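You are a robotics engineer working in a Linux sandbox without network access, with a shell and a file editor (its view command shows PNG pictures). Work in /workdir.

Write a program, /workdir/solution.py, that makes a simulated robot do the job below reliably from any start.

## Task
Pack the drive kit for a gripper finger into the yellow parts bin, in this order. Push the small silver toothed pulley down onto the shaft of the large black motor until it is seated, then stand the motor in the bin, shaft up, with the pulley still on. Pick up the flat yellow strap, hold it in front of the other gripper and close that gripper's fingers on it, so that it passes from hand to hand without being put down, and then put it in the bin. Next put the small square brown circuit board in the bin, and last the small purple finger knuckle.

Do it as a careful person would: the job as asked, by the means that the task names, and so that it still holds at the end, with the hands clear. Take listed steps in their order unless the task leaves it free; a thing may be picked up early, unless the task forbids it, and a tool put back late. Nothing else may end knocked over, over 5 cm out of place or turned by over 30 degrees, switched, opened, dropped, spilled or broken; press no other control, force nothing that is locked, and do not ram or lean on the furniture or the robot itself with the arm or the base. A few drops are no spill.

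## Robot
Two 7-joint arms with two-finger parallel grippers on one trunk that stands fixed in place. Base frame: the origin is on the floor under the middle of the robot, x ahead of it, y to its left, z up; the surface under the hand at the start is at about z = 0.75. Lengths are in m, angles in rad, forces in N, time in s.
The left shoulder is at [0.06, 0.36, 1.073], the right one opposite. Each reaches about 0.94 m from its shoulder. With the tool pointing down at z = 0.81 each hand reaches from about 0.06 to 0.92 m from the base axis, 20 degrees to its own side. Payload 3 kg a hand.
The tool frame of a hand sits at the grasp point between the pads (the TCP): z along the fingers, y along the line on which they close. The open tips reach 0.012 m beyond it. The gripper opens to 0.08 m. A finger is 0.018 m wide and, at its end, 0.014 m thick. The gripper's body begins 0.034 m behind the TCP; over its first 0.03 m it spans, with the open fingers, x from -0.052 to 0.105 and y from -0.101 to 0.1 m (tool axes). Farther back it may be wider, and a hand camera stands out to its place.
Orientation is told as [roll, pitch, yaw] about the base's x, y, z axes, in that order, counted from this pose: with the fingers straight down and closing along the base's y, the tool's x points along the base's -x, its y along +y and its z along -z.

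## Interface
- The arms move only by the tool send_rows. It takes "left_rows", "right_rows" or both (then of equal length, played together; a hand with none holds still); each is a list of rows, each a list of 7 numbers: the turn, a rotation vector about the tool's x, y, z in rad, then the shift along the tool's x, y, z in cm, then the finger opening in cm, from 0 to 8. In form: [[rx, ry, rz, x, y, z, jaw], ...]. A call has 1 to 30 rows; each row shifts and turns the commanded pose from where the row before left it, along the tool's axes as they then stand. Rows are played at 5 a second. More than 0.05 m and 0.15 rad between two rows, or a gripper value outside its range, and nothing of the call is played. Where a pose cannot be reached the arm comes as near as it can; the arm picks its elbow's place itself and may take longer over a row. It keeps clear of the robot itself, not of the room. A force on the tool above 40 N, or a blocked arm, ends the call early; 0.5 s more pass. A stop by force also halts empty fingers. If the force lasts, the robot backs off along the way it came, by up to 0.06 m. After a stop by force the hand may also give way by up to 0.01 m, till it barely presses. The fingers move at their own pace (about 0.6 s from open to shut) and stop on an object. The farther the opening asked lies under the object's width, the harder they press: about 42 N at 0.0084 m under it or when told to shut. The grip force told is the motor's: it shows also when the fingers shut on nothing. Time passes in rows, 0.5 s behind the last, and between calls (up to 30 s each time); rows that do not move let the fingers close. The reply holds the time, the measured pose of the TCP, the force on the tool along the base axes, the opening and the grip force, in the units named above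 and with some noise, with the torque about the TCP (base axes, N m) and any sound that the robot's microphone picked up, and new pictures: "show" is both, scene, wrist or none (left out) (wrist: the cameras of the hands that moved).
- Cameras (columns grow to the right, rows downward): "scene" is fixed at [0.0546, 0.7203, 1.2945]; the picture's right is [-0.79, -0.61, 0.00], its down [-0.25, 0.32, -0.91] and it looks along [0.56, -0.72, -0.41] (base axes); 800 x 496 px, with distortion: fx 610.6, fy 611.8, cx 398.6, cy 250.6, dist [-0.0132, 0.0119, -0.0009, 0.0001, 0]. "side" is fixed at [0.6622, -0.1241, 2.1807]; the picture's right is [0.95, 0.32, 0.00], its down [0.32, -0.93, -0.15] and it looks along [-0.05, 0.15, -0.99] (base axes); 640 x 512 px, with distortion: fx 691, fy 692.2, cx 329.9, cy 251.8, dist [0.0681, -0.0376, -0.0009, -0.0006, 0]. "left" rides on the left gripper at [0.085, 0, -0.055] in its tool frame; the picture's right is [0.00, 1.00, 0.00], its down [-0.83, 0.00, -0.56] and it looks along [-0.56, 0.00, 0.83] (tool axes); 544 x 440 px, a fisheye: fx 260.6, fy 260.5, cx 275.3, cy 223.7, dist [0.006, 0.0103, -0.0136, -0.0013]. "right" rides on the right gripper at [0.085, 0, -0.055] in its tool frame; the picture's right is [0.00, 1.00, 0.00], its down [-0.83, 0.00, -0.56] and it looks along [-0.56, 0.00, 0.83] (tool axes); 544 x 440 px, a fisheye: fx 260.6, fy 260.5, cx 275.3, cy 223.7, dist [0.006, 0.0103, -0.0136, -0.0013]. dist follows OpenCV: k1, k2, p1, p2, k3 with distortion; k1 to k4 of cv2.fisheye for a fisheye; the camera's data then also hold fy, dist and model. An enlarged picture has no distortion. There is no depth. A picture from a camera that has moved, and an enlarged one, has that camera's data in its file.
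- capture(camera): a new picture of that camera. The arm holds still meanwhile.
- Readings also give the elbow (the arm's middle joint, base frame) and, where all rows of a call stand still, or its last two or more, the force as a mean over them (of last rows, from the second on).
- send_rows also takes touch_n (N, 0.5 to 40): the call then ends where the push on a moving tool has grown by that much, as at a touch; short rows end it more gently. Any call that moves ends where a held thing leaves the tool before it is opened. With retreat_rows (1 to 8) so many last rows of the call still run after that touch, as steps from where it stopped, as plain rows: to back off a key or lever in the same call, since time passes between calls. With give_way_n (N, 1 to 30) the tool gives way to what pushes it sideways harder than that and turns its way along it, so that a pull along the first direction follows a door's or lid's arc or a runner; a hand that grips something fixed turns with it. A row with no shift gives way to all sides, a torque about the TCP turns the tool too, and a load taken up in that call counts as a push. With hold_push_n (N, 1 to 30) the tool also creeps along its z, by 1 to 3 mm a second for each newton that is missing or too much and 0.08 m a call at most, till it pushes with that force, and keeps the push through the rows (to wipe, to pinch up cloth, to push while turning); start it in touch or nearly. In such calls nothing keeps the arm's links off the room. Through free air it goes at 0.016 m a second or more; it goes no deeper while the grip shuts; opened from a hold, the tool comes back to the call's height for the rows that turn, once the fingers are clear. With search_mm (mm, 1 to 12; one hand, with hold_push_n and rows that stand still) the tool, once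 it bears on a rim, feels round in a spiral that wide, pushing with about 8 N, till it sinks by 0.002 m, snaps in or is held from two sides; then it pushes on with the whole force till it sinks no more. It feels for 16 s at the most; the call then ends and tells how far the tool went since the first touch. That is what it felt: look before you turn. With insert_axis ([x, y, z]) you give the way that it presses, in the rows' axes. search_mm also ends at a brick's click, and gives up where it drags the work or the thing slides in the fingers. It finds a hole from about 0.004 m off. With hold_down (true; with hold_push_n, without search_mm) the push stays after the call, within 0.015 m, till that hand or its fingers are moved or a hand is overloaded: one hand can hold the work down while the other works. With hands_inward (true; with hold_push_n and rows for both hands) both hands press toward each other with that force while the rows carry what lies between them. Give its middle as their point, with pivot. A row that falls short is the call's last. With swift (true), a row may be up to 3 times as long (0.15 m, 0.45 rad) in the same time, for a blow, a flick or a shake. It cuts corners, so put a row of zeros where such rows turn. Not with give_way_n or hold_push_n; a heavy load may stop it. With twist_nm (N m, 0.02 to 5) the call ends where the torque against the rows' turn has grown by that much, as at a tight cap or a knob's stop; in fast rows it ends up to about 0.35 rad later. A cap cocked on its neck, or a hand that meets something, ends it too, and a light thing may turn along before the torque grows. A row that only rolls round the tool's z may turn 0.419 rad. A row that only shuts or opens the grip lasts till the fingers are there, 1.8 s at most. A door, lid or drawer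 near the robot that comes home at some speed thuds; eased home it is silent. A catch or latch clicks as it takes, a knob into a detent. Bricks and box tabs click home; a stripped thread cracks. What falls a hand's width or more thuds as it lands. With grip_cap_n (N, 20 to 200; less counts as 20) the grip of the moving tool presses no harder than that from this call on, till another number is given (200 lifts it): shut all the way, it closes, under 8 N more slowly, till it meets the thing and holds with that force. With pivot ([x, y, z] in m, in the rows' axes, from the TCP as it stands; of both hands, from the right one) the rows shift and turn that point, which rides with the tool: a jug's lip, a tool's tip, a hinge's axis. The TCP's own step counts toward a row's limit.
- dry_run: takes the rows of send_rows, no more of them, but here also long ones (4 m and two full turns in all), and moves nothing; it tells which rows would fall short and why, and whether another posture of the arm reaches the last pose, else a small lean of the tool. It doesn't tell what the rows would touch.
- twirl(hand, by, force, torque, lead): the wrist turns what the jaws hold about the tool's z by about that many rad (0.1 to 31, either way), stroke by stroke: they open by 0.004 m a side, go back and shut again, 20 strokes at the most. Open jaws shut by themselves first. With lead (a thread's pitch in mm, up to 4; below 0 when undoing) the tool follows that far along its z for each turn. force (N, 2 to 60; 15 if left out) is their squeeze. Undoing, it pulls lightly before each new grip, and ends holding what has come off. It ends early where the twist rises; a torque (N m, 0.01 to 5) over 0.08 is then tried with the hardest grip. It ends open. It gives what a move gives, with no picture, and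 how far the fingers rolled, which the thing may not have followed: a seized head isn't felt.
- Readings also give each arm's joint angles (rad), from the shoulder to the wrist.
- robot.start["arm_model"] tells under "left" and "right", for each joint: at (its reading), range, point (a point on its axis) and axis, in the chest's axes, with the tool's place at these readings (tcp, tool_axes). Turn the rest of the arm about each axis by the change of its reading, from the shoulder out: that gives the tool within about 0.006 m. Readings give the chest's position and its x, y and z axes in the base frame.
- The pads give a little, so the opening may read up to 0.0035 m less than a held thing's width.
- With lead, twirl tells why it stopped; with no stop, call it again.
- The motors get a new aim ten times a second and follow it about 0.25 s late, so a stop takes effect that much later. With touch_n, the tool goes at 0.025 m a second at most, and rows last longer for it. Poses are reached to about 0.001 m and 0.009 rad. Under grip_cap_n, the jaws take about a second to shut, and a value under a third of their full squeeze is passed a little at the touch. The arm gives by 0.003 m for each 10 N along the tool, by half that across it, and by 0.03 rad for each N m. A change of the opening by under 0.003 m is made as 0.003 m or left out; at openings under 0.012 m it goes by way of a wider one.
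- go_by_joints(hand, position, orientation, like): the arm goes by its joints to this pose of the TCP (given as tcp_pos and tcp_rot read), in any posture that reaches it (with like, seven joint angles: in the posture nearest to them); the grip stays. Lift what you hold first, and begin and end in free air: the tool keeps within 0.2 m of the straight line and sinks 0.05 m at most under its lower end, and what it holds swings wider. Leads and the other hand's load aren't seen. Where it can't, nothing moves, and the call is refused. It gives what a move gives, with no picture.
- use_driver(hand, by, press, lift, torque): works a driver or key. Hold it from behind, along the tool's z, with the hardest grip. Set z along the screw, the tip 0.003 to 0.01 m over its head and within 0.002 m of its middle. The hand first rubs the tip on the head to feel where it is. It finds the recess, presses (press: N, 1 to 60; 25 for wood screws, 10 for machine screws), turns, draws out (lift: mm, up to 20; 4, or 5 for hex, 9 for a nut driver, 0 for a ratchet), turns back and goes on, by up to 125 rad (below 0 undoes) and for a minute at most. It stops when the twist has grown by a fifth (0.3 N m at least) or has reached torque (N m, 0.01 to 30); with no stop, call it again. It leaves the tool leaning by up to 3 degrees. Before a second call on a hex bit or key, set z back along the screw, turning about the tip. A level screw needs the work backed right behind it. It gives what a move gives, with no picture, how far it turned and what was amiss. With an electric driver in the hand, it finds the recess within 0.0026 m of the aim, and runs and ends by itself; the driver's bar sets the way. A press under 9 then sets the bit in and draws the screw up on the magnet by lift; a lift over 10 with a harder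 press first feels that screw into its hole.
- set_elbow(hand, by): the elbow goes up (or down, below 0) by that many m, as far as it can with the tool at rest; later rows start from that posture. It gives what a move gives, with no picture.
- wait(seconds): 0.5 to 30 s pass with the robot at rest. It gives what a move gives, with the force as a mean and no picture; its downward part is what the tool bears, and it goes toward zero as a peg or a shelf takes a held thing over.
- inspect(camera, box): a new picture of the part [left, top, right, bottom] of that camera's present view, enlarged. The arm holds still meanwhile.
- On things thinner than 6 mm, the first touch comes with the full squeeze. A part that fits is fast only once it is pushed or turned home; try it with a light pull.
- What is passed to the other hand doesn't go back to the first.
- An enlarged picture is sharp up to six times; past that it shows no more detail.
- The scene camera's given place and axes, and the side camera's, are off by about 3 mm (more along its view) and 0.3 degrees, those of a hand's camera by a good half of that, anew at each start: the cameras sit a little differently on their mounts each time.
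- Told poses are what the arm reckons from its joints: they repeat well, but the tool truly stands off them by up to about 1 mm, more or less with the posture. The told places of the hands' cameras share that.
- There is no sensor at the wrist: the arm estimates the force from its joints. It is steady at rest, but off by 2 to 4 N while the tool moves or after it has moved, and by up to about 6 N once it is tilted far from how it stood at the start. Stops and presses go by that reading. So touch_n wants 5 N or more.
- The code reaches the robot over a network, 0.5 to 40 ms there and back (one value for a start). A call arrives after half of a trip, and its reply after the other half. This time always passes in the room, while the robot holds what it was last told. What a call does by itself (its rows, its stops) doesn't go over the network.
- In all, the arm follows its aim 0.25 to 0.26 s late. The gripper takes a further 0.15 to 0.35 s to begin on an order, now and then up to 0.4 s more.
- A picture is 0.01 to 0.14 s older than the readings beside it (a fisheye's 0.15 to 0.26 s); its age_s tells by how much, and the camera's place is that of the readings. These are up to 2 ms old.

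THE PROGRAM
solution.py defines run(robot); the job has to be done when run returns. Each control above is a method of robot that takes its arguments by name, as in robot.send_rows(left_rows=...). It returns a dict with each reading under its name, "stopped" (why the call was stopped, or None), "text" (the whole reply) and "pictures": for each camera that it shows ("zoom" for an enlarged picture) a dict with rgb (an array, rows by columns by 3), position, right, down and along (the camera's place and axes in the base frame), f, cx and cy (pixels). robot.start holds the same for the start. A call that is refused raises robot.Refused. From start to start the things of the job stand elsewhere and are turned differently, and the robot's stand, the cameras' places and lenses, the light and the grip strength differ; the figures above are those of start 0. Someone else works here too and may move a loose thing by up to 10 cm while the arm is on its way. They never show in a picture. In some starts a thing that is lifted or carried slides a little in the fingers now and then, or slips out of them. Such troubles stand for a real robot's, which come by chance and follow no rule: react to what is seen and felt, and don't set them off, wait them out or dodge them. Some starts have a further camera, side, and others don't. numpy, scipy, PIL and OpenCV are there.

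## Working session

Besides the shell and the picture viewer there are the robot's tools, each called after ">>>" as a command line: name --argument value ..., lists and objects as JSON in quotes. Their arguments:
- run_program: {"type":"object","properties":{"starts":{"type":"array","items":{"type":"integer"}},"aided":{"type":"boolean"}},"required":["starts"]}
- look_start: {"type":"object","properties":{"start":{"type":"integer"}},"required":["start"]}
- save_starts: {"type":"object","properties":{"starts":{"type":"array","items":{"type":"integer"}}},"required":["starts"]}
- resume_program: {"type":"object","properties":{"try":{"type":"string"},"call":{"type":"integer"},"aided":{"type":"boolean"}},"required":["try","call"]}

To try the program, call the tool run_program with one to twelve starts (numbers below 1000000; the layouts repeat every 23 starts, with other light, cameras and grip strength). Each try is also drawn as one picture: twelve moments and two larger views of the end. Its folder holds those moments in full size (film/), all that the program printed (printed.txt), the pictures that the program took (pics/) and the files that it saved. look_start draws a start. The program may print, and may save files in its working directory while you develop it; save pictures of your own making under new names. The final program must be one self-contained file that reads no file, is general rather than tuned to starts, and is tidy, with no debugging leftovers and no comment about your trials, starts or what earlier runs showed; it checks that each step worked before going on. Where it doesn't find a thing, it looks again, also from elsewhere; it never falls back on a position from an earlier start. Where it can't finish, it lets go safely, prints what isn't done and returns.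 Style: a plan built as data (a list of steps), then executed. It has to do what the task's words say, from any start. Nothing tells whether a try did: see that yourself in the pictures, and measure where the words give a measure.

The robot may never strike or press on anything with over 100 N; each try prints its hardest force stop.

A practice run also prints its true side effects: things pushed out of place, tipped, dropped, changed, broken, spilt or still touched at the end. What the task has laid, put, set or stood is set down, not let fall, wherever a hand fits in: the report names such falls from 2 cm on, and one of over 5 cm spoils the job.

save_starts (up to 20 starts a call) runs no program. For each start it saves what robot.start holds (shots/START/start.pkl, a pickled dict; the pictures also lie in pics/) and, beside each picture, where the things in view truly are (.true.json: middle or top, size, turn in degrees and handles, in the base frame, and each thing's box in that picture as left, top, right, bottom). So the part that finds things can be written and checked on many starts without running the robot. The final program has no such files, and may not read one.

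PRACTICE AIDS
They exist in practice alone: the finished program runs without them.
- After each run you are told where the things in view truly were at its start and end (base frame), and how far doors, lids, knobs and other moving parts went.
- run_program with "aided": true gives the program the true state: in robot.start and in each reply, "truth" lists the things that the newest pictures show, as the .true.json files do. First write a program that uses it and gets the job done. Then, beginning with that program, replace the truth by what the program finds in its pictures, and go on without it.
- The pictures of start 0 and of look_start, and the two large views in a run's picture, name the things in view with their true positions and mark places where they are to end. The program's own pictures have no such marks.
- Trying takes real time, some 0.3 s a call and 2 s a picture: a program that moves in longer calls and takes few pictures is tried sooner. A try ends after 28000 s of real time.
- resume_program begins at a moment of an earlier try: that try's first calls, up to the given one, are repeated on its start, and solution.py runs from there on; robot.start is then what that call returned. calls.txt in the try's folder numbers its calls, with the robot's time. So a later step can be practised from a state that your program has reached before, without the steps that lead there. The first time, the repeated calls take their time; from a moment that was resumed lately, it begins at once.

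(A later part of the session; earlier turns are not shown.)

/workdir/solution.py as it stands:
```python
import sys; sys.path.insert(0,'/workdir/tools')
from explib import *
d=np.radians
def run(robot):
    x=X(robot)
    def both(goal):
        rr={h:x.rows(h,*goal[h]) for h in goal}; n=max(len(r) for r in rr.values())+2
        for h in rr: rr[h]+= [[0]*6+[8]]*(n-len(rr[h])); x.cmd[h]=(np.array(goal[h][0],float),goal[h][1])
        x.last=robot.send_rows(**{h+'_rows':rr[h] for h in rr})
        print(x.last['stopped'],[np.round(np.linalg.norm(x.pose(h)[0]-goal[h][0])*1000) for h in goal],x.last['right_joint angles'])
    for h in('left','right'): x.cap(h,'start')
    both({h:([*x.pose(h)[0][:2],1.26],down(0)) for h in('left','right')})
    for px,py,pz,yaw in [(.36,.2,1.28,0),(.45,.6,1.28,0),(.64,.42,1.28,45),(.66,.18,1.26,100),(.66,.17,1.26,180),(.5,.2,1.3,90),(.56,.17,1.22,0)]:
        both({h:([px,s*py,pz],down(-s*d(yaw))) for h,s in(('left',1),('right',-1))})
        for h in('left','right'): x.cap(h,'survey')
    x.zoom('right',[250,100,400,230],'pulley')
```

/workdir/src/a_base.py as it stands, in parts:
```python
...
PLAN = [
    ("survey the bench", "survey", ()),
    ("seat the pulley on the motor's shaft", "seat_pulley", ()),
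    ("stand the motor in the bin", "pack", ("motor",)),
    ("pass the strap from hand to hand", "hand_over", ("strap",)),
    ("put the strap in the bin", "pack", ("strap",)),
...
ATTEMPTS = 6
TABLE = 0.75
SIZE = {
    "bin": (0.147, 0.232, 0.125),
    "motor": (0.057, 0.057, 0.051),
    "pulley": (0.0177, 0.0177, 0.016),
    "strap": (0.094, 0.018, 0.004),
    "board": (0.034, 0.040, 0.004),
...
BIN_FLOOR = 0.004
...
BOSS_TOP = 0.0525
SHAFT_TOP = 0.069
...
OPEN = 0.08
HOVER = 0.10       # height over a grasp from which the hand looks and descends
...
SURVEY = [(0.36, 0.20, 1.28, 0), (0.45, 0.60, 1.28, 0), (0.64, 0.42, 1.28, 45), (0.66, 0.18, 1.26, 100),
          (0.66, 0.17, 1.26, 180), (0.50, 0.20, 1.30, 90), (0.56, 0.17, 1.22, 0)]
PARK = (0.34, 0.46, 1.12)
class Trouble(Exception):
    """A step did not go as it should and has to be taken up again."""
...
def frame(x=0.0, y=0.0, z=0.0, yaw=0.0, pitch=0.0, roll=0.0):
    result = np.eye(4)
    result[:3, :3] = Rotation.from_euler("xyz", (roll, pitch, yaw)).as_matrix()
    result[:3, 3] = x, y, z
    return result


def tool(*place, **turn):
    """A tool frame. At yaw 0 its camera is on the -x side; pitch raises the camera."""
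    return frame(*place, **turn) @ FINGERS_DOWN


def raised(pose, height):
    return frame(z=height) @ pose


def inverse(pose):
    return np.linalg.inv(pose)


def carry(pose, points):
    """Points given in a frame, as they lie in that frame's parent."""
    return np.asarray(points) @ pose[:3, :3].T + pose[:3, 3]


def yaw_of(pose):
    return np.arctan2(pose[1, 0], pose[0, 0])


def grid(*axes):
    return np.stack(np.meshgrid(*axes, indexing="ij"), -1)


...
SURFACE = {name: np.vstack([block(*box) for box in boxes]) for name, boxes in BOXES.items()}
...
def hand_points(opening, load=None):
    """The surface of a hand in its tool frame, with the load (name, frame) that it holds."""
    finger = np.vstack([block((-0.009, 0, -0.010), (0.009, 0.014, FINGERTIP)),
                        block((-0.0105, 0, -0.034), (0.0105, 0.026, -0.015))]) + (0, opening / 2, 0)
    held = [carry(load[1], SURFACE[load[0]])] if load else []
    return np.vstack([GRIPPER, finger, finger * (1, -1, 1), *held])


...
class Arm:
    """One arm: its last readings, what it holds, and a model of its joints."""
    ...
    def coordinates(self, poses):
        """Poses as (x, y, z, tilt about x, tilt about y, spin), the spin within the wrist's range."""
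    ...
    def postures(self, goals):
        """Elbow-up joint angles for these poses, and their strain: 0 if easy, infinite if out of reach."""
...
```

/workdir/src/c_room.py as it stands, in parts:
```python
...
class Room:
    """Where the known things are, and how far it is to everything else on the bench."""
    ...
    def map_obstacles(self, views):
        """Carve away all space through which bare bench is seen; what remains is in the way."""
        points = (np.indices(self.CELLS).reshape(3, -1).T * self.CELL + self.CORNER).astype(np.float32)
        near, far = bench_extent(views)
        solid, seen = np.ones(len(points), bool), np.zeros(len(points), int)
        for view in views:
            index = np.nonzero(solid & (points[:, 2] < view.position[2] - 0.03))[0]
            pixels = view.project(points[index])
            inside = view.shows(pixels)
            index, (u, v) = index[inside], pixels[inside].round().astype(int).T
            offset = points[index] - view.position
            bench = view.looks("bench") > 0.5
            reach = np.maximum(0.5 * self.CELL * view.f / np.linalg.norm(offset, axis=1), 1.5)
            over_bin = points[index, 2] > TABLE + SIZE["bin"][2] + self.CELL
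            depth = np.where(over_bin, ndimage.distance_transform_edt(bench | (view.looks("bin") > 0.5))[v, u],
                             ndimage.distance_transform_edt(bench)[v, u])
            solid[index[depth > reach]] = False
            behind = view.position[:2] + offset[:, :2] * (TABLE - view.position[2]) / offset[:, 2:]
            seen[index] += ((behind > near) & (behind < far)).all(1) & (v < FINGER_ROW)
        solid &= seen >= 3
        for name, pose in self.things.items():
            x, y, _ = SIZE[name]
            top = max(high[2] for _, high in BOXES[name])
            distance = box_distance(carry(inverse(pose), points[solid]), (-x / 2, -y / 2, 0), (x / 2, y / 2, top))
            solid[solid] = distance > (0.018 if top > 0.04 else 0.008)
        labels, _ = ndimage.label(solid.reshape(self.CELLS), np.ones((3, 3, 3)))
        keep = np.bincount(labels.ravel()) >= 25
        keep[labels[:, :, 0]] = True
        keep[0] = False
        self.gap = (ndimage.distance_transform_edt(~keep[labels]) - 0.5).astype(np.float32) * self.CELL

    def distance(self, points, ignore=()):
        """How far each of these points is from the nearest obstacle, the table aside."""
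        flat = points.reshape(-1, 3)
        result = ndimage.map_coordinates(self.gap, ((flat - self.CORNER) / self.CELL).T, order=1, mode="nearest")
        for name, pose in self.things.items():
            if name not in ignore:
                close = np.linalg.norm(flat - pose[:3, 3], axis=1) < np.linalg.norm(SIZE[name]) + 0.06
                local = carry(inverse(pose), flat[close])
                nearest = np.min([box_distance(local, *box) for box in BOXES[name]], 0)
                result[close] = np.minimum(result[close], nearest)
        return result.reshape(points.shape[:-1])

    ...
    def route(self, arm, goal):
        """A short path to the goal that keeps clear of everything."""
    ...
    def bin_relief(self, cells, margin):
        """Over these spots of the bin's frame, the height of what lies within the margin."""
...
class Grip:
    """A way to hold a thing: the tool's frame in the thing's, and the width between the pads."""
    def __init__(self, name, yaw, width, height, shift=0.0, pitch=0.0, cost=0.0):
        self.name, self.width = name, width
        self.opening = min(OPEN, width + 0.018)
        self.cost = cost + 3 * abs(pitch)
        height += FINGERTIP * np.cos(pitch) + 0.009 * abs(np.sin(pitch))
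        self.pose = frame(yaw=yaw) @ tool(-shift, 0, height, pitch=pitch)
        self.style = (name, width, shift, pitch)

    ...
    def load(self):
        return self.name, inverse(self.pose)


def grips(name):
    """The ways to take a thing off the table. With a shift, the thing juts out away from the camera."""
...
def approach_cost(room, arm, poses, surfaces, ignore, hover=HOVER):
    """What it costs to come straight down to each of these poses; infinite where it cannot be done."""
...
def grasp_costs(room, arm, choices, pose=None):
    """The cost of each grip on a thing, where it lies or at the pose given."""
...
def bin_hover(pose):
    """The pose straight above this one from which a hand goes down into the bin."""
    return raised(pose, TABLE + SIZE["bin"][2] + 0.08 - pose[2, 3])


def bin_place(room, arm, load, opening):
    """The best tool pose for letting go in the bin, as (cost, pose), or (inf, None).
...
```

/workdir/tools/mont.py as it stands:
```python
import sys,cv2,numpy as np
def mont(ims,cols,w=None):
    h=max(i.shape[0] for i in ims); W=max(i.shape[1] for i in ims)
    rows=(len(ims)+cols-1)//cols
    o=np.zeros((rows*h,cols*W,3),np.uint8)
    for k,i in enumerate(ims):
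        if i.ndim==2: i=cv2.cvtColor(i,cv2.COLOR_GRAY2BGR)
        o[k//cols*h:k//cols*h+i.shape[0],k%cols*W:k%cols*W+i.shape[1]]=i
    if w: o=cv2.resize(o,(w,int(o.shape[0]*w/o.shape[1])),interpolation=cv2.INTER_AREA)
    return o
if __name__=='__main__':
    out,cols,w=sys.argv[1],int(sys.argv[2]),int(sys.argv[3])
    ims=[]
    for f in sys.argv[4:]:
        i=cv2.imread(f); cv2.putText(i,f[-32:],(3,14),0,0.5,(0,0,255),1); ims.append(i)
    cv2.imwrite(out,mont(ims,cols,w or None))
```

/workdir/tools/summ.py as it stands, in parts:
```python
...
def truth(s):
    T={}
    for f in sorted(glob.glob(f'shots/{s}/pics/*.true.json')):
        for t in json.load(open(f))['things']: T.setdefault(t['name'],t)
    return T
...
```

```bash
cd /workdir/src; cat > b_view.py <<'E'
# ---------------------------------------------------------------- pictures

FINGER_ROW = 285  # in a hand camera's whole picture, the fingers hide what is below this row


def ramp(value, zero, one):
    return np.clip((value - zero) / (one - zero), 0, 1)


class View:
    """A hand camera's picture, whole or enlarged, with its colours taken relative to the bench's."""

    def __init__(self, picture, tint=None):
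        self.position = np.array(picture["position"])
        self.axes = np.array([picture["right"], picture["down"], picture["along"]])
        self.f = picture["f"]
        self.scale = np.array([picture["f"], picture.get("fy", picture["f"])])
        self.centre = np.array([picture["cx"], picture["cy"]])
        self.fisheye = picture["dist"] if picture.get("model") == "fisheye" else None
        self.size = np.array(picture["rgb"].shape[1::-1])
        red, green, blue = np.log(cv2.GaussianBlur(picture["rgb"].astype(np.float32), (0, 0), 0.7) + 4).transpose(2, 0, 1)
        if tint is None:
            pixels = self.project(grid(np.arange(0.45, 0.85, 0.01), np.arange(-0.4, 0.4, 0.01), [TABLE]))
            u, v = pixels[self.shows(pixels) & (pixels[..., 1] < FINGER_ROW)].astype(int).T
            tint = np.median((red - green)[v, u]), np.median((blue - green)[v, u])
        self.tint = tint
        self.red, self.blue = red - green - tint[0], blue - green - tint[1]
        bench = (abs(self.red) < 0.05) & (abs(self.blue) < 0.12)
        self.light = green - np.median(green[bench] if bench.mean() > 0.05 else green)

    def project(self, points):
        x, y, z = np.moveaxis((points - self.position) @ self.axes.T, -1, 0)
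        if self.fisheye is None:
            spread = 1 / np.maximum(z, 1e-4)
        else:
            radius = np.maximum(np.hypot(x, y), 1e-9)
            angle = np.arctan2(radius, z)
            spread = np.polyval([*self.fisheye[::-1], 1], np.minimum(angle, 1.3) ** 2) * angle / radius
        return self.centre + self.scale * np.stack([x * spread, y * spread], -1)

    def shows(self, pixels):
        return ((pixels >= 0) & (pixels <= self.size - 1)).all(-1)

    def looks(self, kind):
        """How much each pixel looks like the bench, or like that thing: 0 to 1."""
        red, blue, light = self.red, self.blue, self.light
        if kind == "bench":
            return ramp(abs(red), 0.11, 0.05) * ramp(abs(blue), 0.32, 0.18) * ramp(light, -0.9, -0.6)
        if kind in ("bin", "strap"):
            return ramp(blue, -0.15, -0.45) * ramp(abs(red), 0.25, 0.15) * ramp(light, -1.6, -1.2)


def bench_extent(views):
    """The near and far corners (x, y) of the bench's top."""
    spots = grid(np.arange(0.1, 1.4, 0.01), np.arange(-1.2, 1.2, 0.01), [TABLE])[:, :, 0]
    votes = sum(sample(view.looks("bench"), view.project(spots)) for view in views) > len(views) / 4
    labels, _ = ndimage.label(ndimage.binary_opening(votes, np.ones((5, 5))))
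    top = spots[labels == np.bincount(labels[labels > 0]).argmax()][:, :2]
    return top.min(0) + 0.01, top.max(0) - 0.01


def sample(image, pixels):
    """An image's values at these pixels; 0 outside it."""
    return ndimage.map_coordinates(image, np.moveaxis(pixels[..., ::-1], -1, 0), order=1)


E
cat > d_job.py <<'E'
# ---------------------------------------------------------------- the job

def alike(pose, other, distance, angle):
    step = inverse(pose) @ other
    return np.linalg.norm(step[:3, 3]) < distance and Rotation.from_matrix(step[:3, :3]).magnitude() < angle


class Job:
    """The robot, what is known of the bench, and the steps of the plan."""

    def __init__(self, robot):
        self.robot = robot
        self.arms = [Arm(name, robot.start) for name in ("left", "right")]
        self.room = Room()
        self.tint = {}
        self.seated = False
        self.receiver = {}

    def other(self, arm):
        return self.arms[arm is self.arms[0]]

    def holder(self, name):
        return next((arm for arm in self.arms if arm.load and arm.load[0] == name), None)

    # ------------------------------------------------------------ moving

    def note(self, reply):
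        for arm in self.arms:
            arm.note(reply)
        return reply

    def play(self, paths, **options):
        """Send the arms along paths {arm: poses}. Gives the last reply; raises if a load is lost."""
        count = max(len(path) for path in paths.values())
        rows = {}
        for arm, path in paths.items():
            poses = np.array([arm.pose, *path, *[path[-1]] * (count - len(path))])
            steps = inverse(poses[:-1]) @ poses[1:]
            rows[f"{arm.name}_rows"] = np.column_stack([Rotation.from_matrix(steps[:, :3, :3]).as_rotvec(),
                                                        100 * steps[:, :3, 3], [100 * arm.jaw] * count]).tolist()
        for first in range(0, count, 30):
            reply = self.note(self.robot.send_rows(**{key: part[first:first + 30] for key, part in rows.items()}, **options))
            if reply["stopped"]:
                break
        for arm in paths:
            if arm.load and arm.width < 0.003:
                name, arm.load = arm.load[0], None
                raise Trouble(f"the {name} slipped out of the {arm.name} hand")
        return reply

    def move(self, arm, *goals, stride=0.02, **options):
        """Go straight through these poses. Tells whether the hand got there without a stop."""
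        return not self.play({arm: arm.path([arm.coordinates(goal) for goal in goals], stride)}, **options)["stopped"]

    def travel(self, arm, goal, alone=True):
        """Go to a pose by a clear way, once the other arm is out of the way."""
        if alone:
            self.park(self.other(arm))
        if not alike(arm.pose, goal, 0.003, 0.02):
            stopped = self.play({arm: self.room.route(arm, goal)})["stopped"]
            if not alike(arm.pose, goal, 0.015, 0.1):
                raise Trouble(f"the {arm.name} hand did not get where it should: {stopped}")

    def park(self, arm):
        goal = tool(PARK[0], arm.side * PARK[1], PARK[2])
        if not alike(arm.pose, goal, 0.03, 0.2):
            self.travel(arm, goal, alone=False)
            easy = arm.postures([goal])[0][0]
            if abs(arm.joints - easy).max() > 0.5:
                self.note(self.robot.go_by_joints(hand=arm.name, position=goal[:3, 3].tolist(),
                                                  orientation=[0, 0, 0], like=easy.tolist()))

    def set_jaw(self, arm, opening):
        if opening != arm.jaw:
            arm.jaw = opening
            self.play({arm: [arm.pose]})

    def let_go(self, arm, opening):
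        arm.load = None
        self.set_jaw(arm, opening)

    def shut_on(self, arm, grip):
        """Close the fingers and tell whether they have stopped on something of the right width."""
        self.set_jaw(arm, 0.0)
        if abs(arm.width + 0.001 - grip.width) > 0.004:
            self.set_jaw(arm, grip.opening)
            return False
        arm.load = grip.load
        return True

    def lower(self, arm, goal):
        """Come straight down to a pose, ready to stop at a touch. Gives the height still missing."""
        above = raised(goal, max(arm.pose[2, 3] - goal[2, 3], 0.012))
        self.move(arm, above)
        if self.move(arm, raised(goal, 0.012), stride=0.005, touch_n=10):
            self.move(arm, goal, stride=0.002, touch_n=7)
        return arm.pose[2, 3] - goal[2, 3]

    def rise(self, arm, height):
        if not self.move(arm, raised(arm.pose, height)):
            raise Trouble(f"the {arm.name} hand was stopped on its way up")

    # ------------------------------------------------------------ looking

    def view(self, arm):
        return View(self.robot.capture(camera=arm.name)["pictures"][arm.name], self.tint.get(arm.name))

    def enlarge(self, arm, whole, points):
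        """An enlarged picture of where the whole picture shows these points."""
        pixels = whole.project(points)
        middle = (pixels.min(0) + pixels.max(0)) / 2
        half = min(max(0.6 * np.ptp(pixels, axis=0).max() + 14, 45), whole.size.min() / 2 - 1)
        middle = np.clip(middle, half, whole.size - half)
        reply = self.robot.inspect(camera=arm.name, box=[int(edge) for edge in (*middle - half, *middle + half)])
        return View(reply["pictures"]["zoom"], whole.tint)

    def survey(self):
        """Look the bench over from above with both hands: find the things and map the obstacles."""
        views = {arm: [] for arm in self.arms}
        self.play({arm: arm.path([arm.coordinates(raised(arm.pose, max(0, SURVEY[0][2] - arm.pose[2, 3])))])
                   for arm in self.arms})
        for x, y, z, yaw in SURVEY:
            paths = {arm: arm.path([arm.coordinates(tool(x, arm.side * y, z, yaw=-arm.side * np.radians(yaw)))])
                     for arm in self.arms}
            self.play(paths)
            for arm in self.arms:
                views[arm].append(self.view(arm))
        self.tint = {arm.name: np.median([view.tint for view in views[arm]], 0) for arm in self.arms}
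        views = [view for arm in self.arms for view in views[arm]]
        self.find_all(views)
        self.room.map_obstacles(views)

    # ------------------------------------------------------------ taking and putting

    def choose_grasp(self, name, arms, onward):
        """The best (arm, grip) for a thing, counting what onward(arm, grip) says of the next move."""
        choices = grips(name)
        options = []
        for arm in arms:
            hovers = [raised(self.room.things[name] @ grip.pose, HOVER) for grip in choices]
            away = [0.0 if alike(arm.pose, hover, 0.012, 0.15) else 0.4 for hover in hovers]
            options += [(cost, arm, grip) for cost, grip in zip(grasp_costs(self.room, arm, choices) + away, choices)]
        best, known = (np.inf, None, None), {}
        for cost, arm, grip in sorted(options, key=lambda option: option[0]):
            if cost + min([np.inf, *known.values()]) - 0.5 >= best[0] or not np.isfinite(cost):
                break
            if (arm, grip.style) not in known:
                known[arm, grip.style] = onward(arm, grip)
            if cost + known[arm, grip.style] < best[0]:
                best = cost + known[arm, grip.style], arm, grip
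        return best[1:]

    def take(self, name, onward, arms=None):
        """Pick a thing off the table and give the arm that has it."""
        arms = arms or self.arms
        self.locate(name)
        looked = None
        for _ in range(6):
            arm, grip = self.choose_grasp(name, arms, onward)
            if arm is None:
                self.bring_near(name, arms)
                looked = None
                continue
            goal = self.room.things[name] @ grip.pose
            if looked is arm and alike(arm.pose, raised(goal, HOVER), 0.025, 0.3):
                break
            self.travel(arm, raised(goal, HOVER))
            self.look(arm, name)
            looked = arm
        else:
            raise Trouble(f"found no way to take the {name}")
        self.set_jaw(arm, grip.opening)
        missing = self.lower(arm, goal)
        if missing > 0.003 or not self.shut_on(arm, grip):
            self.rise(arm, HOVER - missing)
            raise Trouble(f"the fingers missed the {name}")
        arm.load = name, inverse(arm.pose) @ self.room.things.pop(name)
        self.rise(arm, HOVER)
        self.look_at_load(arm)
        return arm

    def bring_near(self, name, arms):
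        """Shift a thing to a free spot between the arms, when no hand can both take it and go on with it."""
        spots = [frame(x, y, TABLE, yaw=yaw) for x in (0.50, 0.56, 0.62) for y in np.arange(-0.15, 0.16, 0.05)
                 for yaw in (0, np.pi / 2)]
        room = self.room.distance(np.array([spot[:3, 3] + (0, 0, 0.01) for spot in spots]), (name,))
        spots = [spots[i] for i in np.argsort(-np.minimum(room, 0.14) + [0.1 * abs(spot[1, 3]) for spot in spots])[:8]]
        if alike(frame(*self.room.things[name][:3, 3]), frame(*spots[0][:3, 3]), 0.03, 1):
            raise Trouble(f"no hand can go on with the {name}")
        arm = self.take(name, lambda arm, grip: 0.0, arms)
        self.set_down(arm, spots)

    def set_down(self, arm, spots):
        """Put what the hand holds on the table, at the best of these frames."""
        name, held = arm.load
        opening = min(OPEN, arm.width + 0.016)
        spots = [spot @ frame(yaw=yaw) for spot in spots for yaw in (0, np.pi)]
        goals = [spot @ inverse(held) for spot in spots]
        costs = approach_cost(self.room, arm, goals, [hand_points(opening)] * len(goals), ())
        best = np.argmin(costs + 0.05 * np.arange(len(goals)))
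        if not np.isfinite(costs[best]):
            raise Trouble(f"found no place to put the {name} down")
        self.travel(arm, raised(goals[best], HOVER))
        self.lower(arm, raised(goals[best], -0.001))
        self.let_go(arm, opening)
        self.room.things[name] = spots[best]
        self.rise(arm, HOVER)

    # ------------------------------------------------------------ the steps

    def shaft_place(self, arm, load):
        """The best tool pose with the pulley seated on the shaft, as (cost, pose)."""
        seat = self.room.things["motor"] @ frame(z=BOSS_TOP)
        goals = [frame(*seat[:3, 3], yaw=yaw) @ inverse(load[1]) for yaw in np.arange(24) * np.pi / 12]
        costs = approach_cost(self.room, arm, goals, [hand_points(0.034)] * len(goals), ("motor", "pulley"), 0.06)
        costs += [0.3 * Rotation.from_matrix((inverse(arm.pose) @ goal)[:3, :3]).magnitude() for goal in goals]
        return costs.min(), goals[costs.argmin()]

    def seat_pulley(self):
        """Push the pulley down the motor's shaft until it snaps home."""
        self.locate("motor")
        arm = self.holder("pulley") or self.take("pulley", lambda arm, grip: self.shaft_place(arm, grip.load)[0])
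        looked = False
        for _ in range(5):
            cost, goal = self.shaft_place(arm, arm.load)
            if not np.isfinite(cost):
                raise Trouble("the hand with the pulley cannot get over the motor")
            if looked and alike(arm.pose, raised(goal, 0.045), 0.015, 0.15):
                break
            self.travel(arm, raised(goal, 0.045))
            self.look(arm, "motor")
            self.look_at_load(arm)
            looked = True
        else:
            raise Trouble("the motor does not stay in its place")
        self.lower(arm, raised(goal, SHAFT_TOP - BOSS_TOP + 0.002))
        reply = self.play({arm: [arm.pose] * 10}, hold_push_n=30, search_mm=5)
        print("push", reply["stopped"], reply.get("heard"), arm.force, arm.pose[2, 3] - goal[2, 3], reply["text"][:400])
        self.let_go(arm, 0.034)
        self.rise(arm, 0.06)
        self.seated = True
        self.look(arm, "motor")

    def hand_over(self, name):
        """One hand holds the thing up before the other, which takes it by its free end."""
        takes = [Grip(name, yaw, SIZE[name][1], -0.004, shift=0.036) for yaw in (0, np.pi)]
        onward = lambda arm, grip: bin_place(self.room, self.other(arm), takes[0].load, 0.028)[0]
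        giver = self.holder(name) or self.take(name, onward)
        taker = self.other(giver)
        underside = frame(z=SIZE[name][2], roll=np.pi)
        fingers = inverse(giver.load[1])[:3, 3]
        options = []
        for take, spin in itertools.product(takes, np.arange(8) * np.pi / 4):
            held_at = frame(0.48, 0, 1.02, pitch=spin, roll=-giver.side * np.pi / 2)
            offer, accept = held_at @ inverse(giver.load[1]), held_at @ underside @ take.pose
            if abs((underside @ take.pose)[0, 3] - fingers[0]) > 0.028:
                strain = giver.postures([offer])[1][0] + taker.postures([accept])[1][0]
                turn = [abs(arm.coordinates(pose)[5] - arm.coordinates(arm.pose)[5]) for arm, pose in ((giver, offer), (taker, accept))]
                options.append((strain + 0.1 * turn[0] + 0.3 * turn[1], take, offer))
        _, take, offer = min(options, key=lambda option: option[0])
        self.travel(giver, offer)

        def accept():
            return giver.pose @ giver.load[1] @ underside @ take.pose

        self.set_jaw(taker, take.opening)
        self.travel(taker, accept() @ frame(z=-0.09), alone=False)
        self.look_at_load(giver, taker)
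        arrived = self.move(taker, accept() @ frame(z=-0.04)) and self.move(taker, accept(), stride=0.005, touch_n=10)
        if not (arrived and self.shut_on(taker, take)):
            self.move(taker, taker.pose @ frame(z=-0.09))
            raise Trouble(f"the {taker.name} hand missed the {name}")
        self.let_go(giver, take.opening)
        self.receiver[name] = taker
        self.move(giver, giver.pose @ frame(z=-0.08))
        self.park(giver)

    def pack(self, name):
        """Put a thing in the bin and see that it is there."""
        def opening_for(width):
            return min(OPEN, width + 0.012)

        arms = [self.receiver[name]] if name in self.receiver else self.arms
        arm = self.holder(name) or self.take(
            name, lambda arm, grip: bin_place(self.room, arm, grip.load, opening_for(grip.width))[0], arms)
        opening = opening_for(arm.width)
        looked = False
        for _ in range(5):
            _, goal = bin_place(self.room, arm, arm.load, opening)
            if goal is None:
                raise Trouble(f"the {arm.name} hand cannot bring the {name} into the bin")
            if looked and alike(arm.pose, bin_hover(goal), 0.03, 0.3):
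                break
            self.travel(arm, bin_hover(goal))
            self.look(arm, "bin")
            self.look_at_load(arm)
            looked = True
        else:
            raise Trouble("the bin does not stay in its place")
        self.move(arm, bin_hover(goal))
        press = 0.003 if name == "motor" else 0.0
        missing = self.lower(arm, raised(goal, -press)) - press
        if missing > 0.006:
            self.move(arm, bin_hover(arm.pose))
            raise Trouble(f"the hand met something {100 * missing:.1f} cm above its place in the bin")
        placed = arm.pose @ arm.load[1]
        self.let_go(arm, opening)
        self.room.things[name] = frame(*placed[:2, 3], TABLE + BIN_FLOOR, yaw=yaw_of(placed))
        self.move(arm, bin_hover(arm.pose))
        self.look(arm, name)

    def finish(self):
        for arm in self.arms:
            self.park(arm)


def run(robot):
    job = Job(robot)
    for number, (title, step, arguments) in enumerate(PLAN):
        for _ in range(ATTEMPTS):
            try:
                getattr(job, step)(*arguments)
                print("done:", title)
                break
            except (Trouble, robot.Refused) as trouble:
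                print(f"{title}: {trouble}")
        else:
            print("NOT done:", "; ".join(title for title, _, _ in PLAN[number:]))
            break
    job.finish()
E
cat > ../tools/dev.py <<'E'
"""Development harness: logs pictures with truth; optionally replaces perception by truth."""
import sys, pickle, time, importlib, traceback
import numpy as np
sys.path.insert(0,'/workdir')
NAMES={'large stepper motor':'motor','parts bin':'bin','yellow motor strap':'strap','brown prototype board':'board','small purple finger knuckle':'knuckle','toothed pulley':'pulley','large stepper motor shaft':'shaft'}
class Spy:
    def __init__(s,robot):
        s.r=robot; s.start=robot.start; s.Refused=robot.Refused; s.truth={}; s.log=[]; s.tag=''; s.t=0; s.job=None; s.n=0; s.absorb(robot.start); s.fresh=set()
    def absorb(s,rep):
        s.fresh=set()
        for t in rep.get('truth',[]):
            if t['name'] in NAMES:
                n=NAMES[t['name']]; old=s.truth.get(n); s.truth[n]=t; s.fresh.add(n)
                held=s.job and (s.job.holder(n) or (n in('pulley','shaft') and s.job.holder('motor')))
                if old and not held and s.job and n in s.job.room.things and np.linalg.norm(np.subtract(old['centre'],t['centre']))>0.004 and np.linalg.norm(s.job.room.things[n][:2,3]-t['centre'][:2])>0.012:
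                    print(f'   [{s.t:.0f}s #{s.n}] {n} is at',t['centre'],t.get('yaw'),t.get('tilt'),'was',old['centre'])
    def __getattr__(s,name):
        f=getattr(s.r,name)
        def call(**kw):
            rep=f(**kw); s.n+=1; s.t=rep.get('time_s',s.t)
            if rep.get('stopped') and 'as was asked' not in rep['stopped'] or rep.get('heard'): print(f'   [{s.t:.0f}s #{s.n}]',(rep.get('stopped') or '')[:130],rep.get('heard') or '')
            if rep.get('pictures'):
                s.absorb(rep)
                k,p=list(rep['pictures'].items())[0]
                j=s.job
                s.log.append(dict(tag=s.tag,n=s.n,cam=kw.get('camera'),kind=k,pic=p,truth={n:s.truth[n] for n in s.truth},fresh=set(s.fresh),t=s.t,
                    arms={a.name:dict(pose=a.pose,load=a.load,width=a.width) for a in j.arms},things=dict(j.room.things),tint=dict(j.tint)))
            return rep
        return call
def true_pose(P,T,n):
    t=T[n]; c=np.array(t['centre']); yaw=np.radians(t.get('yaw',0))
    if n=='motor' : c[:2]-=0.0045*np.array([np.cos(yaw),np.sin(yaw)])
    if n=='motor' and 'shaft' in T and np.linalg.norm(c[:2]-T['shaft']['centre'][:2])<.003: c[:2]=(c[:2]+T['shaft']['centre'][:2])/2
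    z=t['foot_top_z'][0] if 'foot_top_z' in t else .75
    return P.frame(c[0],c[1],z,yaw=yaw)
def run(robot,fake=False,until=None):
    import prog as P
    spy=Spy(robot); J=P.Job
    init=J.__init__
    def __init__(self,r): init(self,r); spy.job=self
    J.__init__=__init__
    if fake:
        def find_all(self,views):
            spy.tag='seek'
            for y in (-.1,):
                self.enlarge(self.arms[1],views[-1],np.array([[.58,-.2,.75],[.78,0,.75]]))
            for n in P.SIZE:
                if n in spy.truth: self.room.things[n]=true_pose(P,spy.truth,n)
                else: print('not seen',n)
        def look(self,arm,name):
            spy.tag='look '+name
            w=self.view(arm)
            if name!='bin': self.enlarge(arm,w,P.carry(true_pose(P,spy.truth,name),P.SURFACE[name]))
            self.room.things[name]=true_pose(P,spy.truth,name)
        def locate(self,name):
            if name not in self.room.things:
                for a in self.arms: self.view(a)
                self.room.things[name]=true_pose(P,spy.truth,name); print('   refound',name,spy.truth[name])
        def look_at_load(self,arm,watcher=None):
            name,held=arm.load; spy.tag='load '+name
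            for a in [arm]+([watcher] if watcher else []):
                w=self.view(a); self.enlarge(a,w,P.carry(arm.pose@held,P.SURFACE[name]))
            t=spy.truth[name]; c=P.carry(P.inverse(arm.pose),t['centre']); e=P.carry(held,(0,0,P.SIZE[name][2]/2))
            if np.linalg.norm(c-e)>(0.0065 if name=='motor' else 0.002): print(f'   [{spy.t:.0f}s] in hand',name,np.round((c-e)*1000,1),'tilt',t.get('tilt'))
        J.find_all,J.look,J.locate,J.look_at_load=find_all,look,locate,look_at_load
    else:
        for m in ('look','look_at_load','survey','locate'):
            def wrap(f,m=m):
                def g(self,*a,**k):
                    old=spy.tag; spy.tag={'look':lambda:'look '+a[1],'look_at_load':lambda:'load '+a[0].load[0]}.get(m,lambda:m)()
                    try: return f(self,*a,**k)
                    finally: spy.tag=old
                return g
            setattr(J,m,wrap(getattr(J,m)))
    if until: del P.PLAN[until:]
    t0=time.time(); c0=time.process_time()
    try: P.run(spy)
    except Exception: traceback.print_exc(file=sys.stdout)
    finally:
        pickle.dump(spy.log,open('log.pkl','wb')); print(f'sim {spy.t:.0f}s real {time.time()-t0:.0f}s cpu {time.process_time()-c0:.0f}s calls {spy.n}')
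E
cat > ../build.sh <<'E'
#!/bin/sh
# usage: build.sh fake|dev|final
cd /workdir; cat src/a_base.py src/b_view.py src/c_room.py src/d_job.py > prog.py
case $1 in
 final) cp prog.py solution.py;;
 fake|dev) printf 'import sys\nsys.path.insert(0,"/workdir/tools")\nimport dev\ndef run(robot): dev.run(robot,fake=%s,until=%s)\n' $([ $1 = fake ] && echo True || echo False) ${2:-None} > solution.py;;
esac
E
chmod +x ../build.sh; cd ..; ./build.sh fake
cat > tools/t1.py <<'E'
import sys; sys.path.insert(0,'/workdir'); sys.path.insert(0,'/workdir/tools')
import prog as P, numpy as np, pickle, time, cv2, dev
from mont import mont
run=sys.argv[1]
log=pickle.load(open(f'runs/{run}/log.pkl','rb'))
T={}
for t,r in log:
    for x in r.get('truth',[]):
        if x['name'] in dev.NAMES: T[dev.NAMES[x['name']]]=x
views=[P.View(list(r['pictures'].values())[0]) for t,r in log if t=='survey']
print([np.round(v.tint,2) for v in views]); print(P.bench_extent(views))
room=P.Room(); room.things={n:dev.true_pose(P,T,n) for n in P.SIZE if n in T}
t0=time.time(); room.map_obstacles(views); print('map',time.time()-t0)
o=room.gap<0
h=np.where(o.any(2),o.shape[2]-np.argmax(o[:,:,::-1],2),0)
ims=[cv2.resize(cv2.applyColorMap((h*4.3).astype(np.uint8),cv2.COLORMAP_TURBO),None,fx=4,fy=4,interpolation=0)]
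for k in (0,2,8,20,34):
    im=cv2.resize((o[:,:,k]*255).astype(np.uint8),None,fx=4,fy=4,interpolation=0); ims.append(im)
cv2.imwrite('v/a.png',mont(ims,2))
st=pickle.load(open('shots/0/start.pkl','rb'))
arms=[P.Arm(n,st) for n in('left','right')]
print(len(P.hand_points(.03)))
for n in ('pulley','motor','strap','board','knuckle'):
    if n not in room.things: continue
    for a in arms:
        t0=time.time(); g=P.grips(n); c=P.grasp_costs(room,a,g); t1=time.time()
        k=g[np.argmin(c)]
        if n=='strap': k=P.Grip(n,0,.018,-.004,.036)
        b,pose=P.bin_place(room,a,k.load,k.width+.012) if n!='pulley' else (0,None)
        s=''
        if pose is not None:
            L=P.inverse(room.things['bin'])@pose; s=f'{np.round(L[:3,3],3)} {np.round(np.degrees(P.Rotation.from_matrix((L@P.FINGERS_DOWN)[:3,:3]).as_euler("xyz")))} fall {P.carry(L@k.load[1],P.SURFACE[n])[:,2].min()-.004:.4f}'
            placed=pose@k.load[1]
        print(n,a.name,np.isfinite(c).sum(),round(c.min(),2),f'{t1-t0:.1f}s',round(b,2),s,f'{time.time()-t1:.1f}s')
    if n!='pulley': room.things[n]=P.frame(*placed[:2,3],.754,yaw=P.yaw_of(placed))
E
python tools/t1.py 008_start103
```

```text
[array([ 0.26, -0.66], dtype=float32), array([ 0.28, -0.67], dtype=float32), array([ 0.27, -0.67], dtype=float32), array([ 0.28, -0.66], dtype=float32), array([ 0.27, -0.67], dtype=float32), array([ 0.29, -0.67], dtype=float32), array([ 0.26, -0.66], dtype=float32), array([ 0.28, -0.67], dtype=float32), array([ 0.26, -0.66], dtype=float32), array([ 0.29, -0.68], dtype=float32), array([ 0.26, -0.66], dtype=float32), array([ 0.28, -0.66], dtype=float32), array([ 0.26, -0.65], dtype=float32), array([ 0.28, -0.66], dtype=float32)]
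(array([ 0.39, -1.19]), array([1.34, 0.67]))
map 1.5813236236572266
3766
motor left 4 0.34 0.0s inf  0.7s
motor right 10 0.03 0.1s inf  0.3sTraceback (most recent call last):
  File "/workdir/tools/t1.py", line 35, in <module>
    if n!='pulley': room.things[n]=P.frame(*placed[:2,3],.754,yaw=P.yaw_of(placed))
                                            ^^^^^^
NameError: name 'placed' is not defined
```

View /workdir/v/a.png

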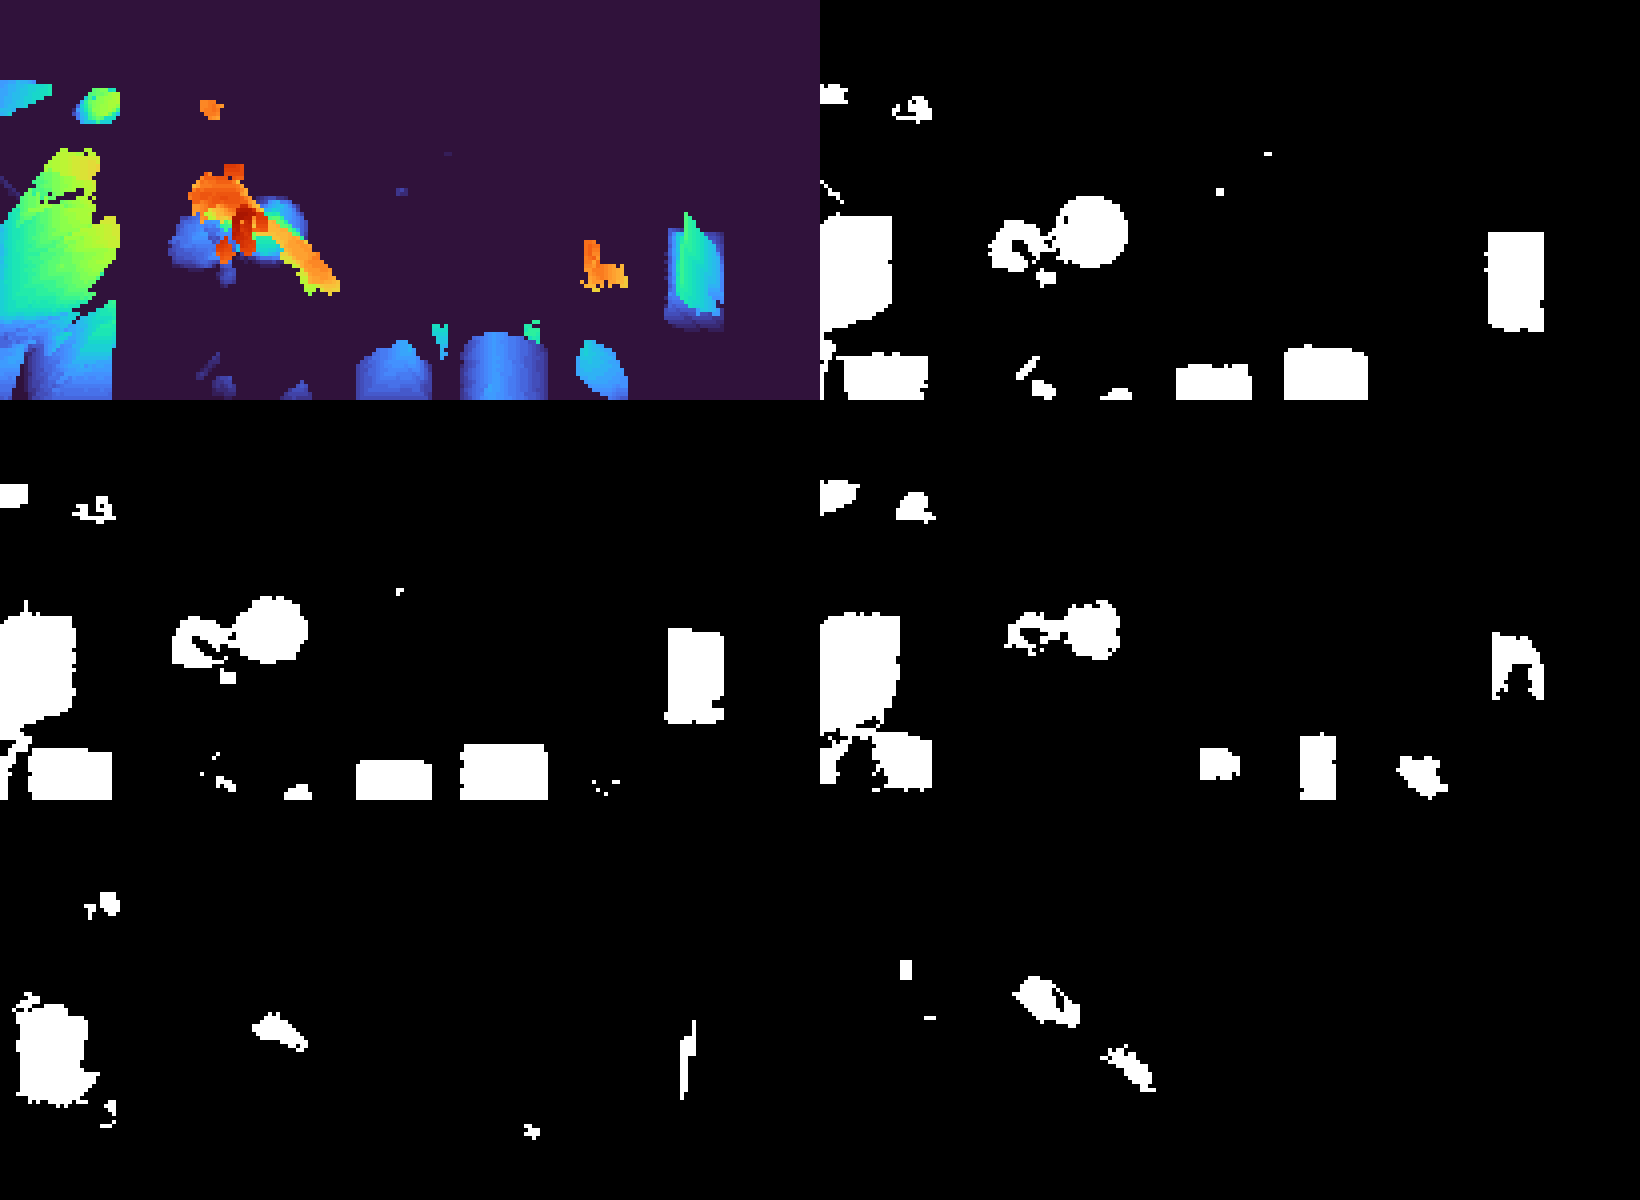

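```bash
cd /workdir; cat > tools/t2.py <<'E'
import sys; sys.path.insert(0,'/workdir'); sys.path.insert(0,'/workdir/tools')
import prog as P, numpy as np, pickle, time, cv2, dev
from mont import mont
ims=[]
for run in ('008_start101','008_start103','008_start105'):
    log=pickle.load(open(f'runs/{run}/log.pkl','rb'))
    views=[P.View(list(r['pictures'].values())[0]) for t,r in log if t=='survey']
    spots = P.grid(np.arange(0.1, 1.4, 0.01), np.arange(-1.2, 1.2, 0.01), [.75])[:, :, 0]
    votes = sum(P.sample(view.looks("bench"), view.project(spots)) for view in views)
    ims.append(cv2.resize(cv2.applyColorMap((votes*18).astype(np.uint8),cv2.COLORMAP_TURBO),None,fx=2,fy=2,interpolation=0)); print(P.bench_extent(views))
cv2.imwrite('v/a.png',mont(ims,3))
room=P.Room(); room.things={'bin':P.frame(.6,.2,.75)}
cells = P.grid(np.arange(-0.2, 0.2, 0.001), np.arange(-0.22, 0.22, 0.001), [0.0])
for margin in (.009,.007,.005):
  rel=room.bin_relief(cells,margin)[...,0]
  for pitch in (0,8,16):
    S=P.hand_points(.069); S=P.carry(P.tool(pitch=np.radians(pitch)),S)
    out=[]
    for x in np.arange(-.036,-.005,.003):
        q=S+(x,-.02,0); i=((q[:,:2]-(-.2,-.22))/.001).round().astype(int); h=rel[i[:,0],i[:,1]]-q[:,2]; k=h.argmax(); out.append(f'{x:.3f}:{h[k]:.3f}')
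    print(margin,pitch,*out)
E
python tools/t2.py
```

```text
(array([ 0.44, -1.19]), array([1.38, 0.57]))
(array([ 0.39, -1.19]), array([1.34, 0.67]))
(array([ 0.39, -1.19]), array([1.34, 0.61]))
0.009 0 -0.036:0.100 -0.033:0.100 -0.030:0.085 -0.027:0.063 -0.024:0.052 -0.021:0.055 -0.018:0.055 -0.015:0.058 -0.012:0.058 -0.009:0.060 -0.006:0.071
0.009 8 -0.036:0.060 -0.033:0.050 -0.030:0.050 -0.027:0.050 -0.024:0.050 -0.021:0.050 -0.018:0.061 -0.015:0.061 -0.012:0.061 -0.009:0.064 -0.006:0.064
0.009 16 -0.036:0.054 -0.033:0.054 -0.030:0.054 -0.027:0.054 -0.024:0.054 -0.021:0.055 -0.018:0.055 -0.015:0.065 -0.012:0.073 -0.009:0.081 -0.006:0.096
0.007 0 -0.036:0.098 -0.033:0.083 -0.030:0.069 -0.027:0.054 -0.024:0.050 -0.021:0.053 -0.018:0.053 -0.015:0.053 -0.012:0.056 -0.009:0.056 -0.006:0.069
0.007 8 -0.036:0.048 -0.033:0.048 -0.030:0.048 -0.027:0.048 -0.024:0.048 -0.021:0.048 -0.018:0.049 -0.015:0.059 -0.012:0.059 -0.009:0.062 -0.006:0.062
0.007 16 -0.036:0.052 -0.033:0.052 -0.030:0.052 -0.027:0.052 -0.024:0.052 -0.021:0.052 -0.018:0.053 -0.015:0.056 -0.012:0.063 -0.009:0.071 -0.006:0.086
0.005 0 -0.036:0.089 -0.033:0.074 -0.030:0.059 -0.027:0.045 -0.024:0.048 -0.021:0.048 -0.018:0.051 -0.015:0.051 -0.012:0.054 -0.009:0.054 -0.006:0.054
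0.005 8 -0.036:0.046 -0.033:0.046 -0.030:0.046 -0.027:0.046 -0.024:0.046 -0.021:0.046 -0.018:0.046 -0.015:0.047 -0.012:0.057 -0.009:0.057 -0.006:0.060
0.005 16 -0.036:0.050 -0.033:0.050 -0.030:0.050 -0.027:0.050 -0.024:0.050 -0.021:0.050 -0.018:0.051 -0.015:0.051 -0.012:0.054 -0.009:0.069 -0.006:0.077
```

View /workdir/v/a.png

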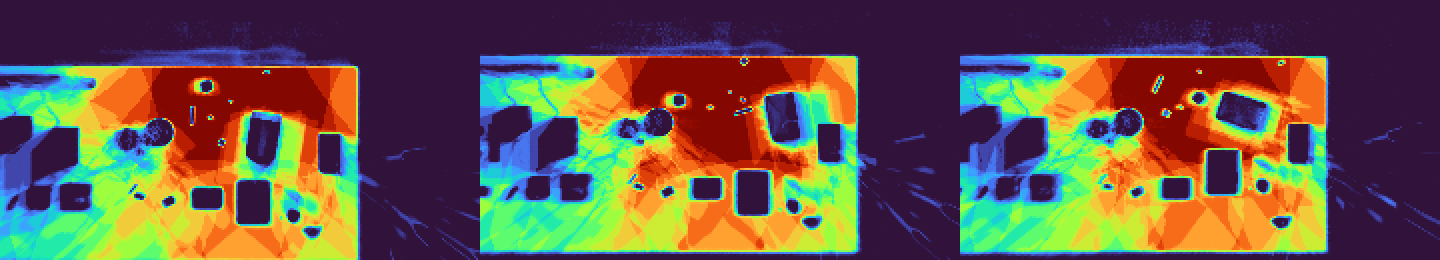

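```bash
cd /workdir; python - <<'E'
import re
p='src/c_room.py'; s=open(p).read()
old=s[s.index("        labels, _ = ndimage.label(solid.reshape"):s.index("    def distance(self")]
new='''        solid = solid.reshape(self.CELLS)
        pieces = ndimage.label(ndimage.maximum_filter(solid, 3), np.ones((3, 3, 3)))[0] * solid
        real = np.bincount(pieces.ravel()) >= 150
        real[pieces[:, :, 0]] = True
        self.gap = (ndimage.distance_transform_edt(~(real[pieces] & solid)) - 0.5).astype(np.float32) * self.CELL

'''
s=s.replace(old,new)
s=s.replace("        near, far = bench_extent(views)\n","        spots = grid(np.arange(0.1, 1.4, 0.01), np.arange(-1.2, 1.2, 0.01), [TABLE])[:, :, 0]\n        bare = sum(sample(view.looks(\"bench\"), view.project(spots)) for view in views) / len(views)\n")
s=s.replace("            seen[index] += ((behind > near) & (behind < far)).all(1) & (v < FINGER_ROW)\n","            seen[index] += (sample(bare, (behind - spots[0, 0, :2])[:, ::-1] / 0.01) > 0.3) & (v < FINGER_ROW)\n")
s=s.replace("        solid &= seen >= 3\n","        solid &= (seen >= 3) | (points[:, 2] < TABLE + 0.06) & enclosed\n")
open(p,'w').write(s)
E
grep -n "enclosed" src/c_room.py
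```

```text
34:        solid &= (seen >= 3) | (points[:, 2] < TABLE + 0.06) & enclosed
```

```bash
cd /workdir; python - <<'E'
p='src/c_room.py'; s=open(p).read()
s=s.replace("        spots = grid(np.arange(0.1, 1.4, 0.01), np.arange(-1.2, 1.2, 0.01), [TABLE])[:, :, 0]\n        bare = sum(sample(view.looks(\"bench\"), view.project(spots)) for view in views) / len(views)\n","        near, far = bench_extent(views)\n")
s=s.replace("            seen[index] += (sample(bare, (behind - spots[0, 0, :2])[:, ::-1] / 0.01) > 0.3) & (v < FINGER_ROW)\n","            seen[index] += ((behind > near) & (behind < far)).all(1) & (v < FINGER_ROW)\n")
s=s.replace("        solid &= (seen >= 3) | (points[:, 2] < TABLE + 0.06) & enclosed\n","        solid &= seen >= 3\n")
s=s.replace("        self.cost = cost + 3 * abs(pitch)\n","        self.cost = cost + (1 if name == \"motor\" else 3) * abs(pitch)\n")
open(p,'w').write(s)
E
./build.sh fake; for r in 101 103 105; do python tools/t1.py 008_start$r | tail -n +3; cp v/a.png v/m$r.png; done; python - <<'E'
import cv2,sys; sys.path.insert(0,'/workdir/tools')
from mont import mont
cv2.imwrite('/workdir/v/a.png',mont([cv2.imread(f'/workdir/v/m{r}.png')[:400,:820] for r in (101,103,105)],2,1300))
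E
```

```text
map 1.4251668453216553
3766
motor left 8 0.0 0.0s 1.09 [ 0.024 -0.012  0.051] [  0.   0. 180.] fall 0.0000 0.3s
motor right 12 0.0 0.0s inf  0.3s
strap left 1 2.44 0.0s 2.65 [ 0.024 -0.076  0.065] [  5.  24. 180.] fall 0.0191 0.9s
strap right 31 0.13 0.1s inf  0.9s
board left 0 inf 0.0s inf  1.1s
board right 14 0.59 0.1s inf  1.1s
knuckle left 4 0.0 0.0s 6.75 [ 0.027 -0.076  0.06 ] [ 10.  18. 180.] fall 0.0357 1.3s
knuckle right 5 0.0 0.0s 8.1 [ 0.03  -0.076  0.059] [  5.   0. 180.] fall 0.0397 1.3s
map 1.2737374305725098
3766
motor left 3 0.41 0.0s inf  0.6s
motor right 9 0.14 0.0s inf  0.3s
map 1.2626917362213135
3766
motor left 5 0.12 0.1s 0.78 [-0.024 -0.012  0.051] [0. 0. 0.] fall 0.0000 0.3s
motor right 6 0.0 0.1s inf  0.3s
strap left 30 0.0 0.1s 0.4 [ 0.045 -0.06   0.05 ] [ 10.  24. 180.] fall 0.0033 0.9s
strap right 40 0.0 0.1s inf  0.9s
board left 11 0.63 0.1s 1.24 [ 0.036 -0.028  0.045] [ 10.   6. 180.] fall 0.0174 1.1s
board right 24 0.0 0.1s 4.7 [ 0.036 -0.024  0.045] [ 10.   6. 180.] fall 0.0232 1.1s
knuckle left 4 0.69 0.0s 2.11 [ 0.039 -0.068  0.043] [ 10.  12. 180.] fall 0.0196 1.4s
knuckle right 0 inf 0.0s inf  1.3sTraceback (most recent call last):
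  File "/workdir/tools/t1.py", line 35, in <module>
    if n!='pulley': room.things[n]=P.frame(*placed[:2,3],.754,yaw=P.yaw_of(placed))
                                            ^^^^^^
NameError: name 'placed' is not defined
```

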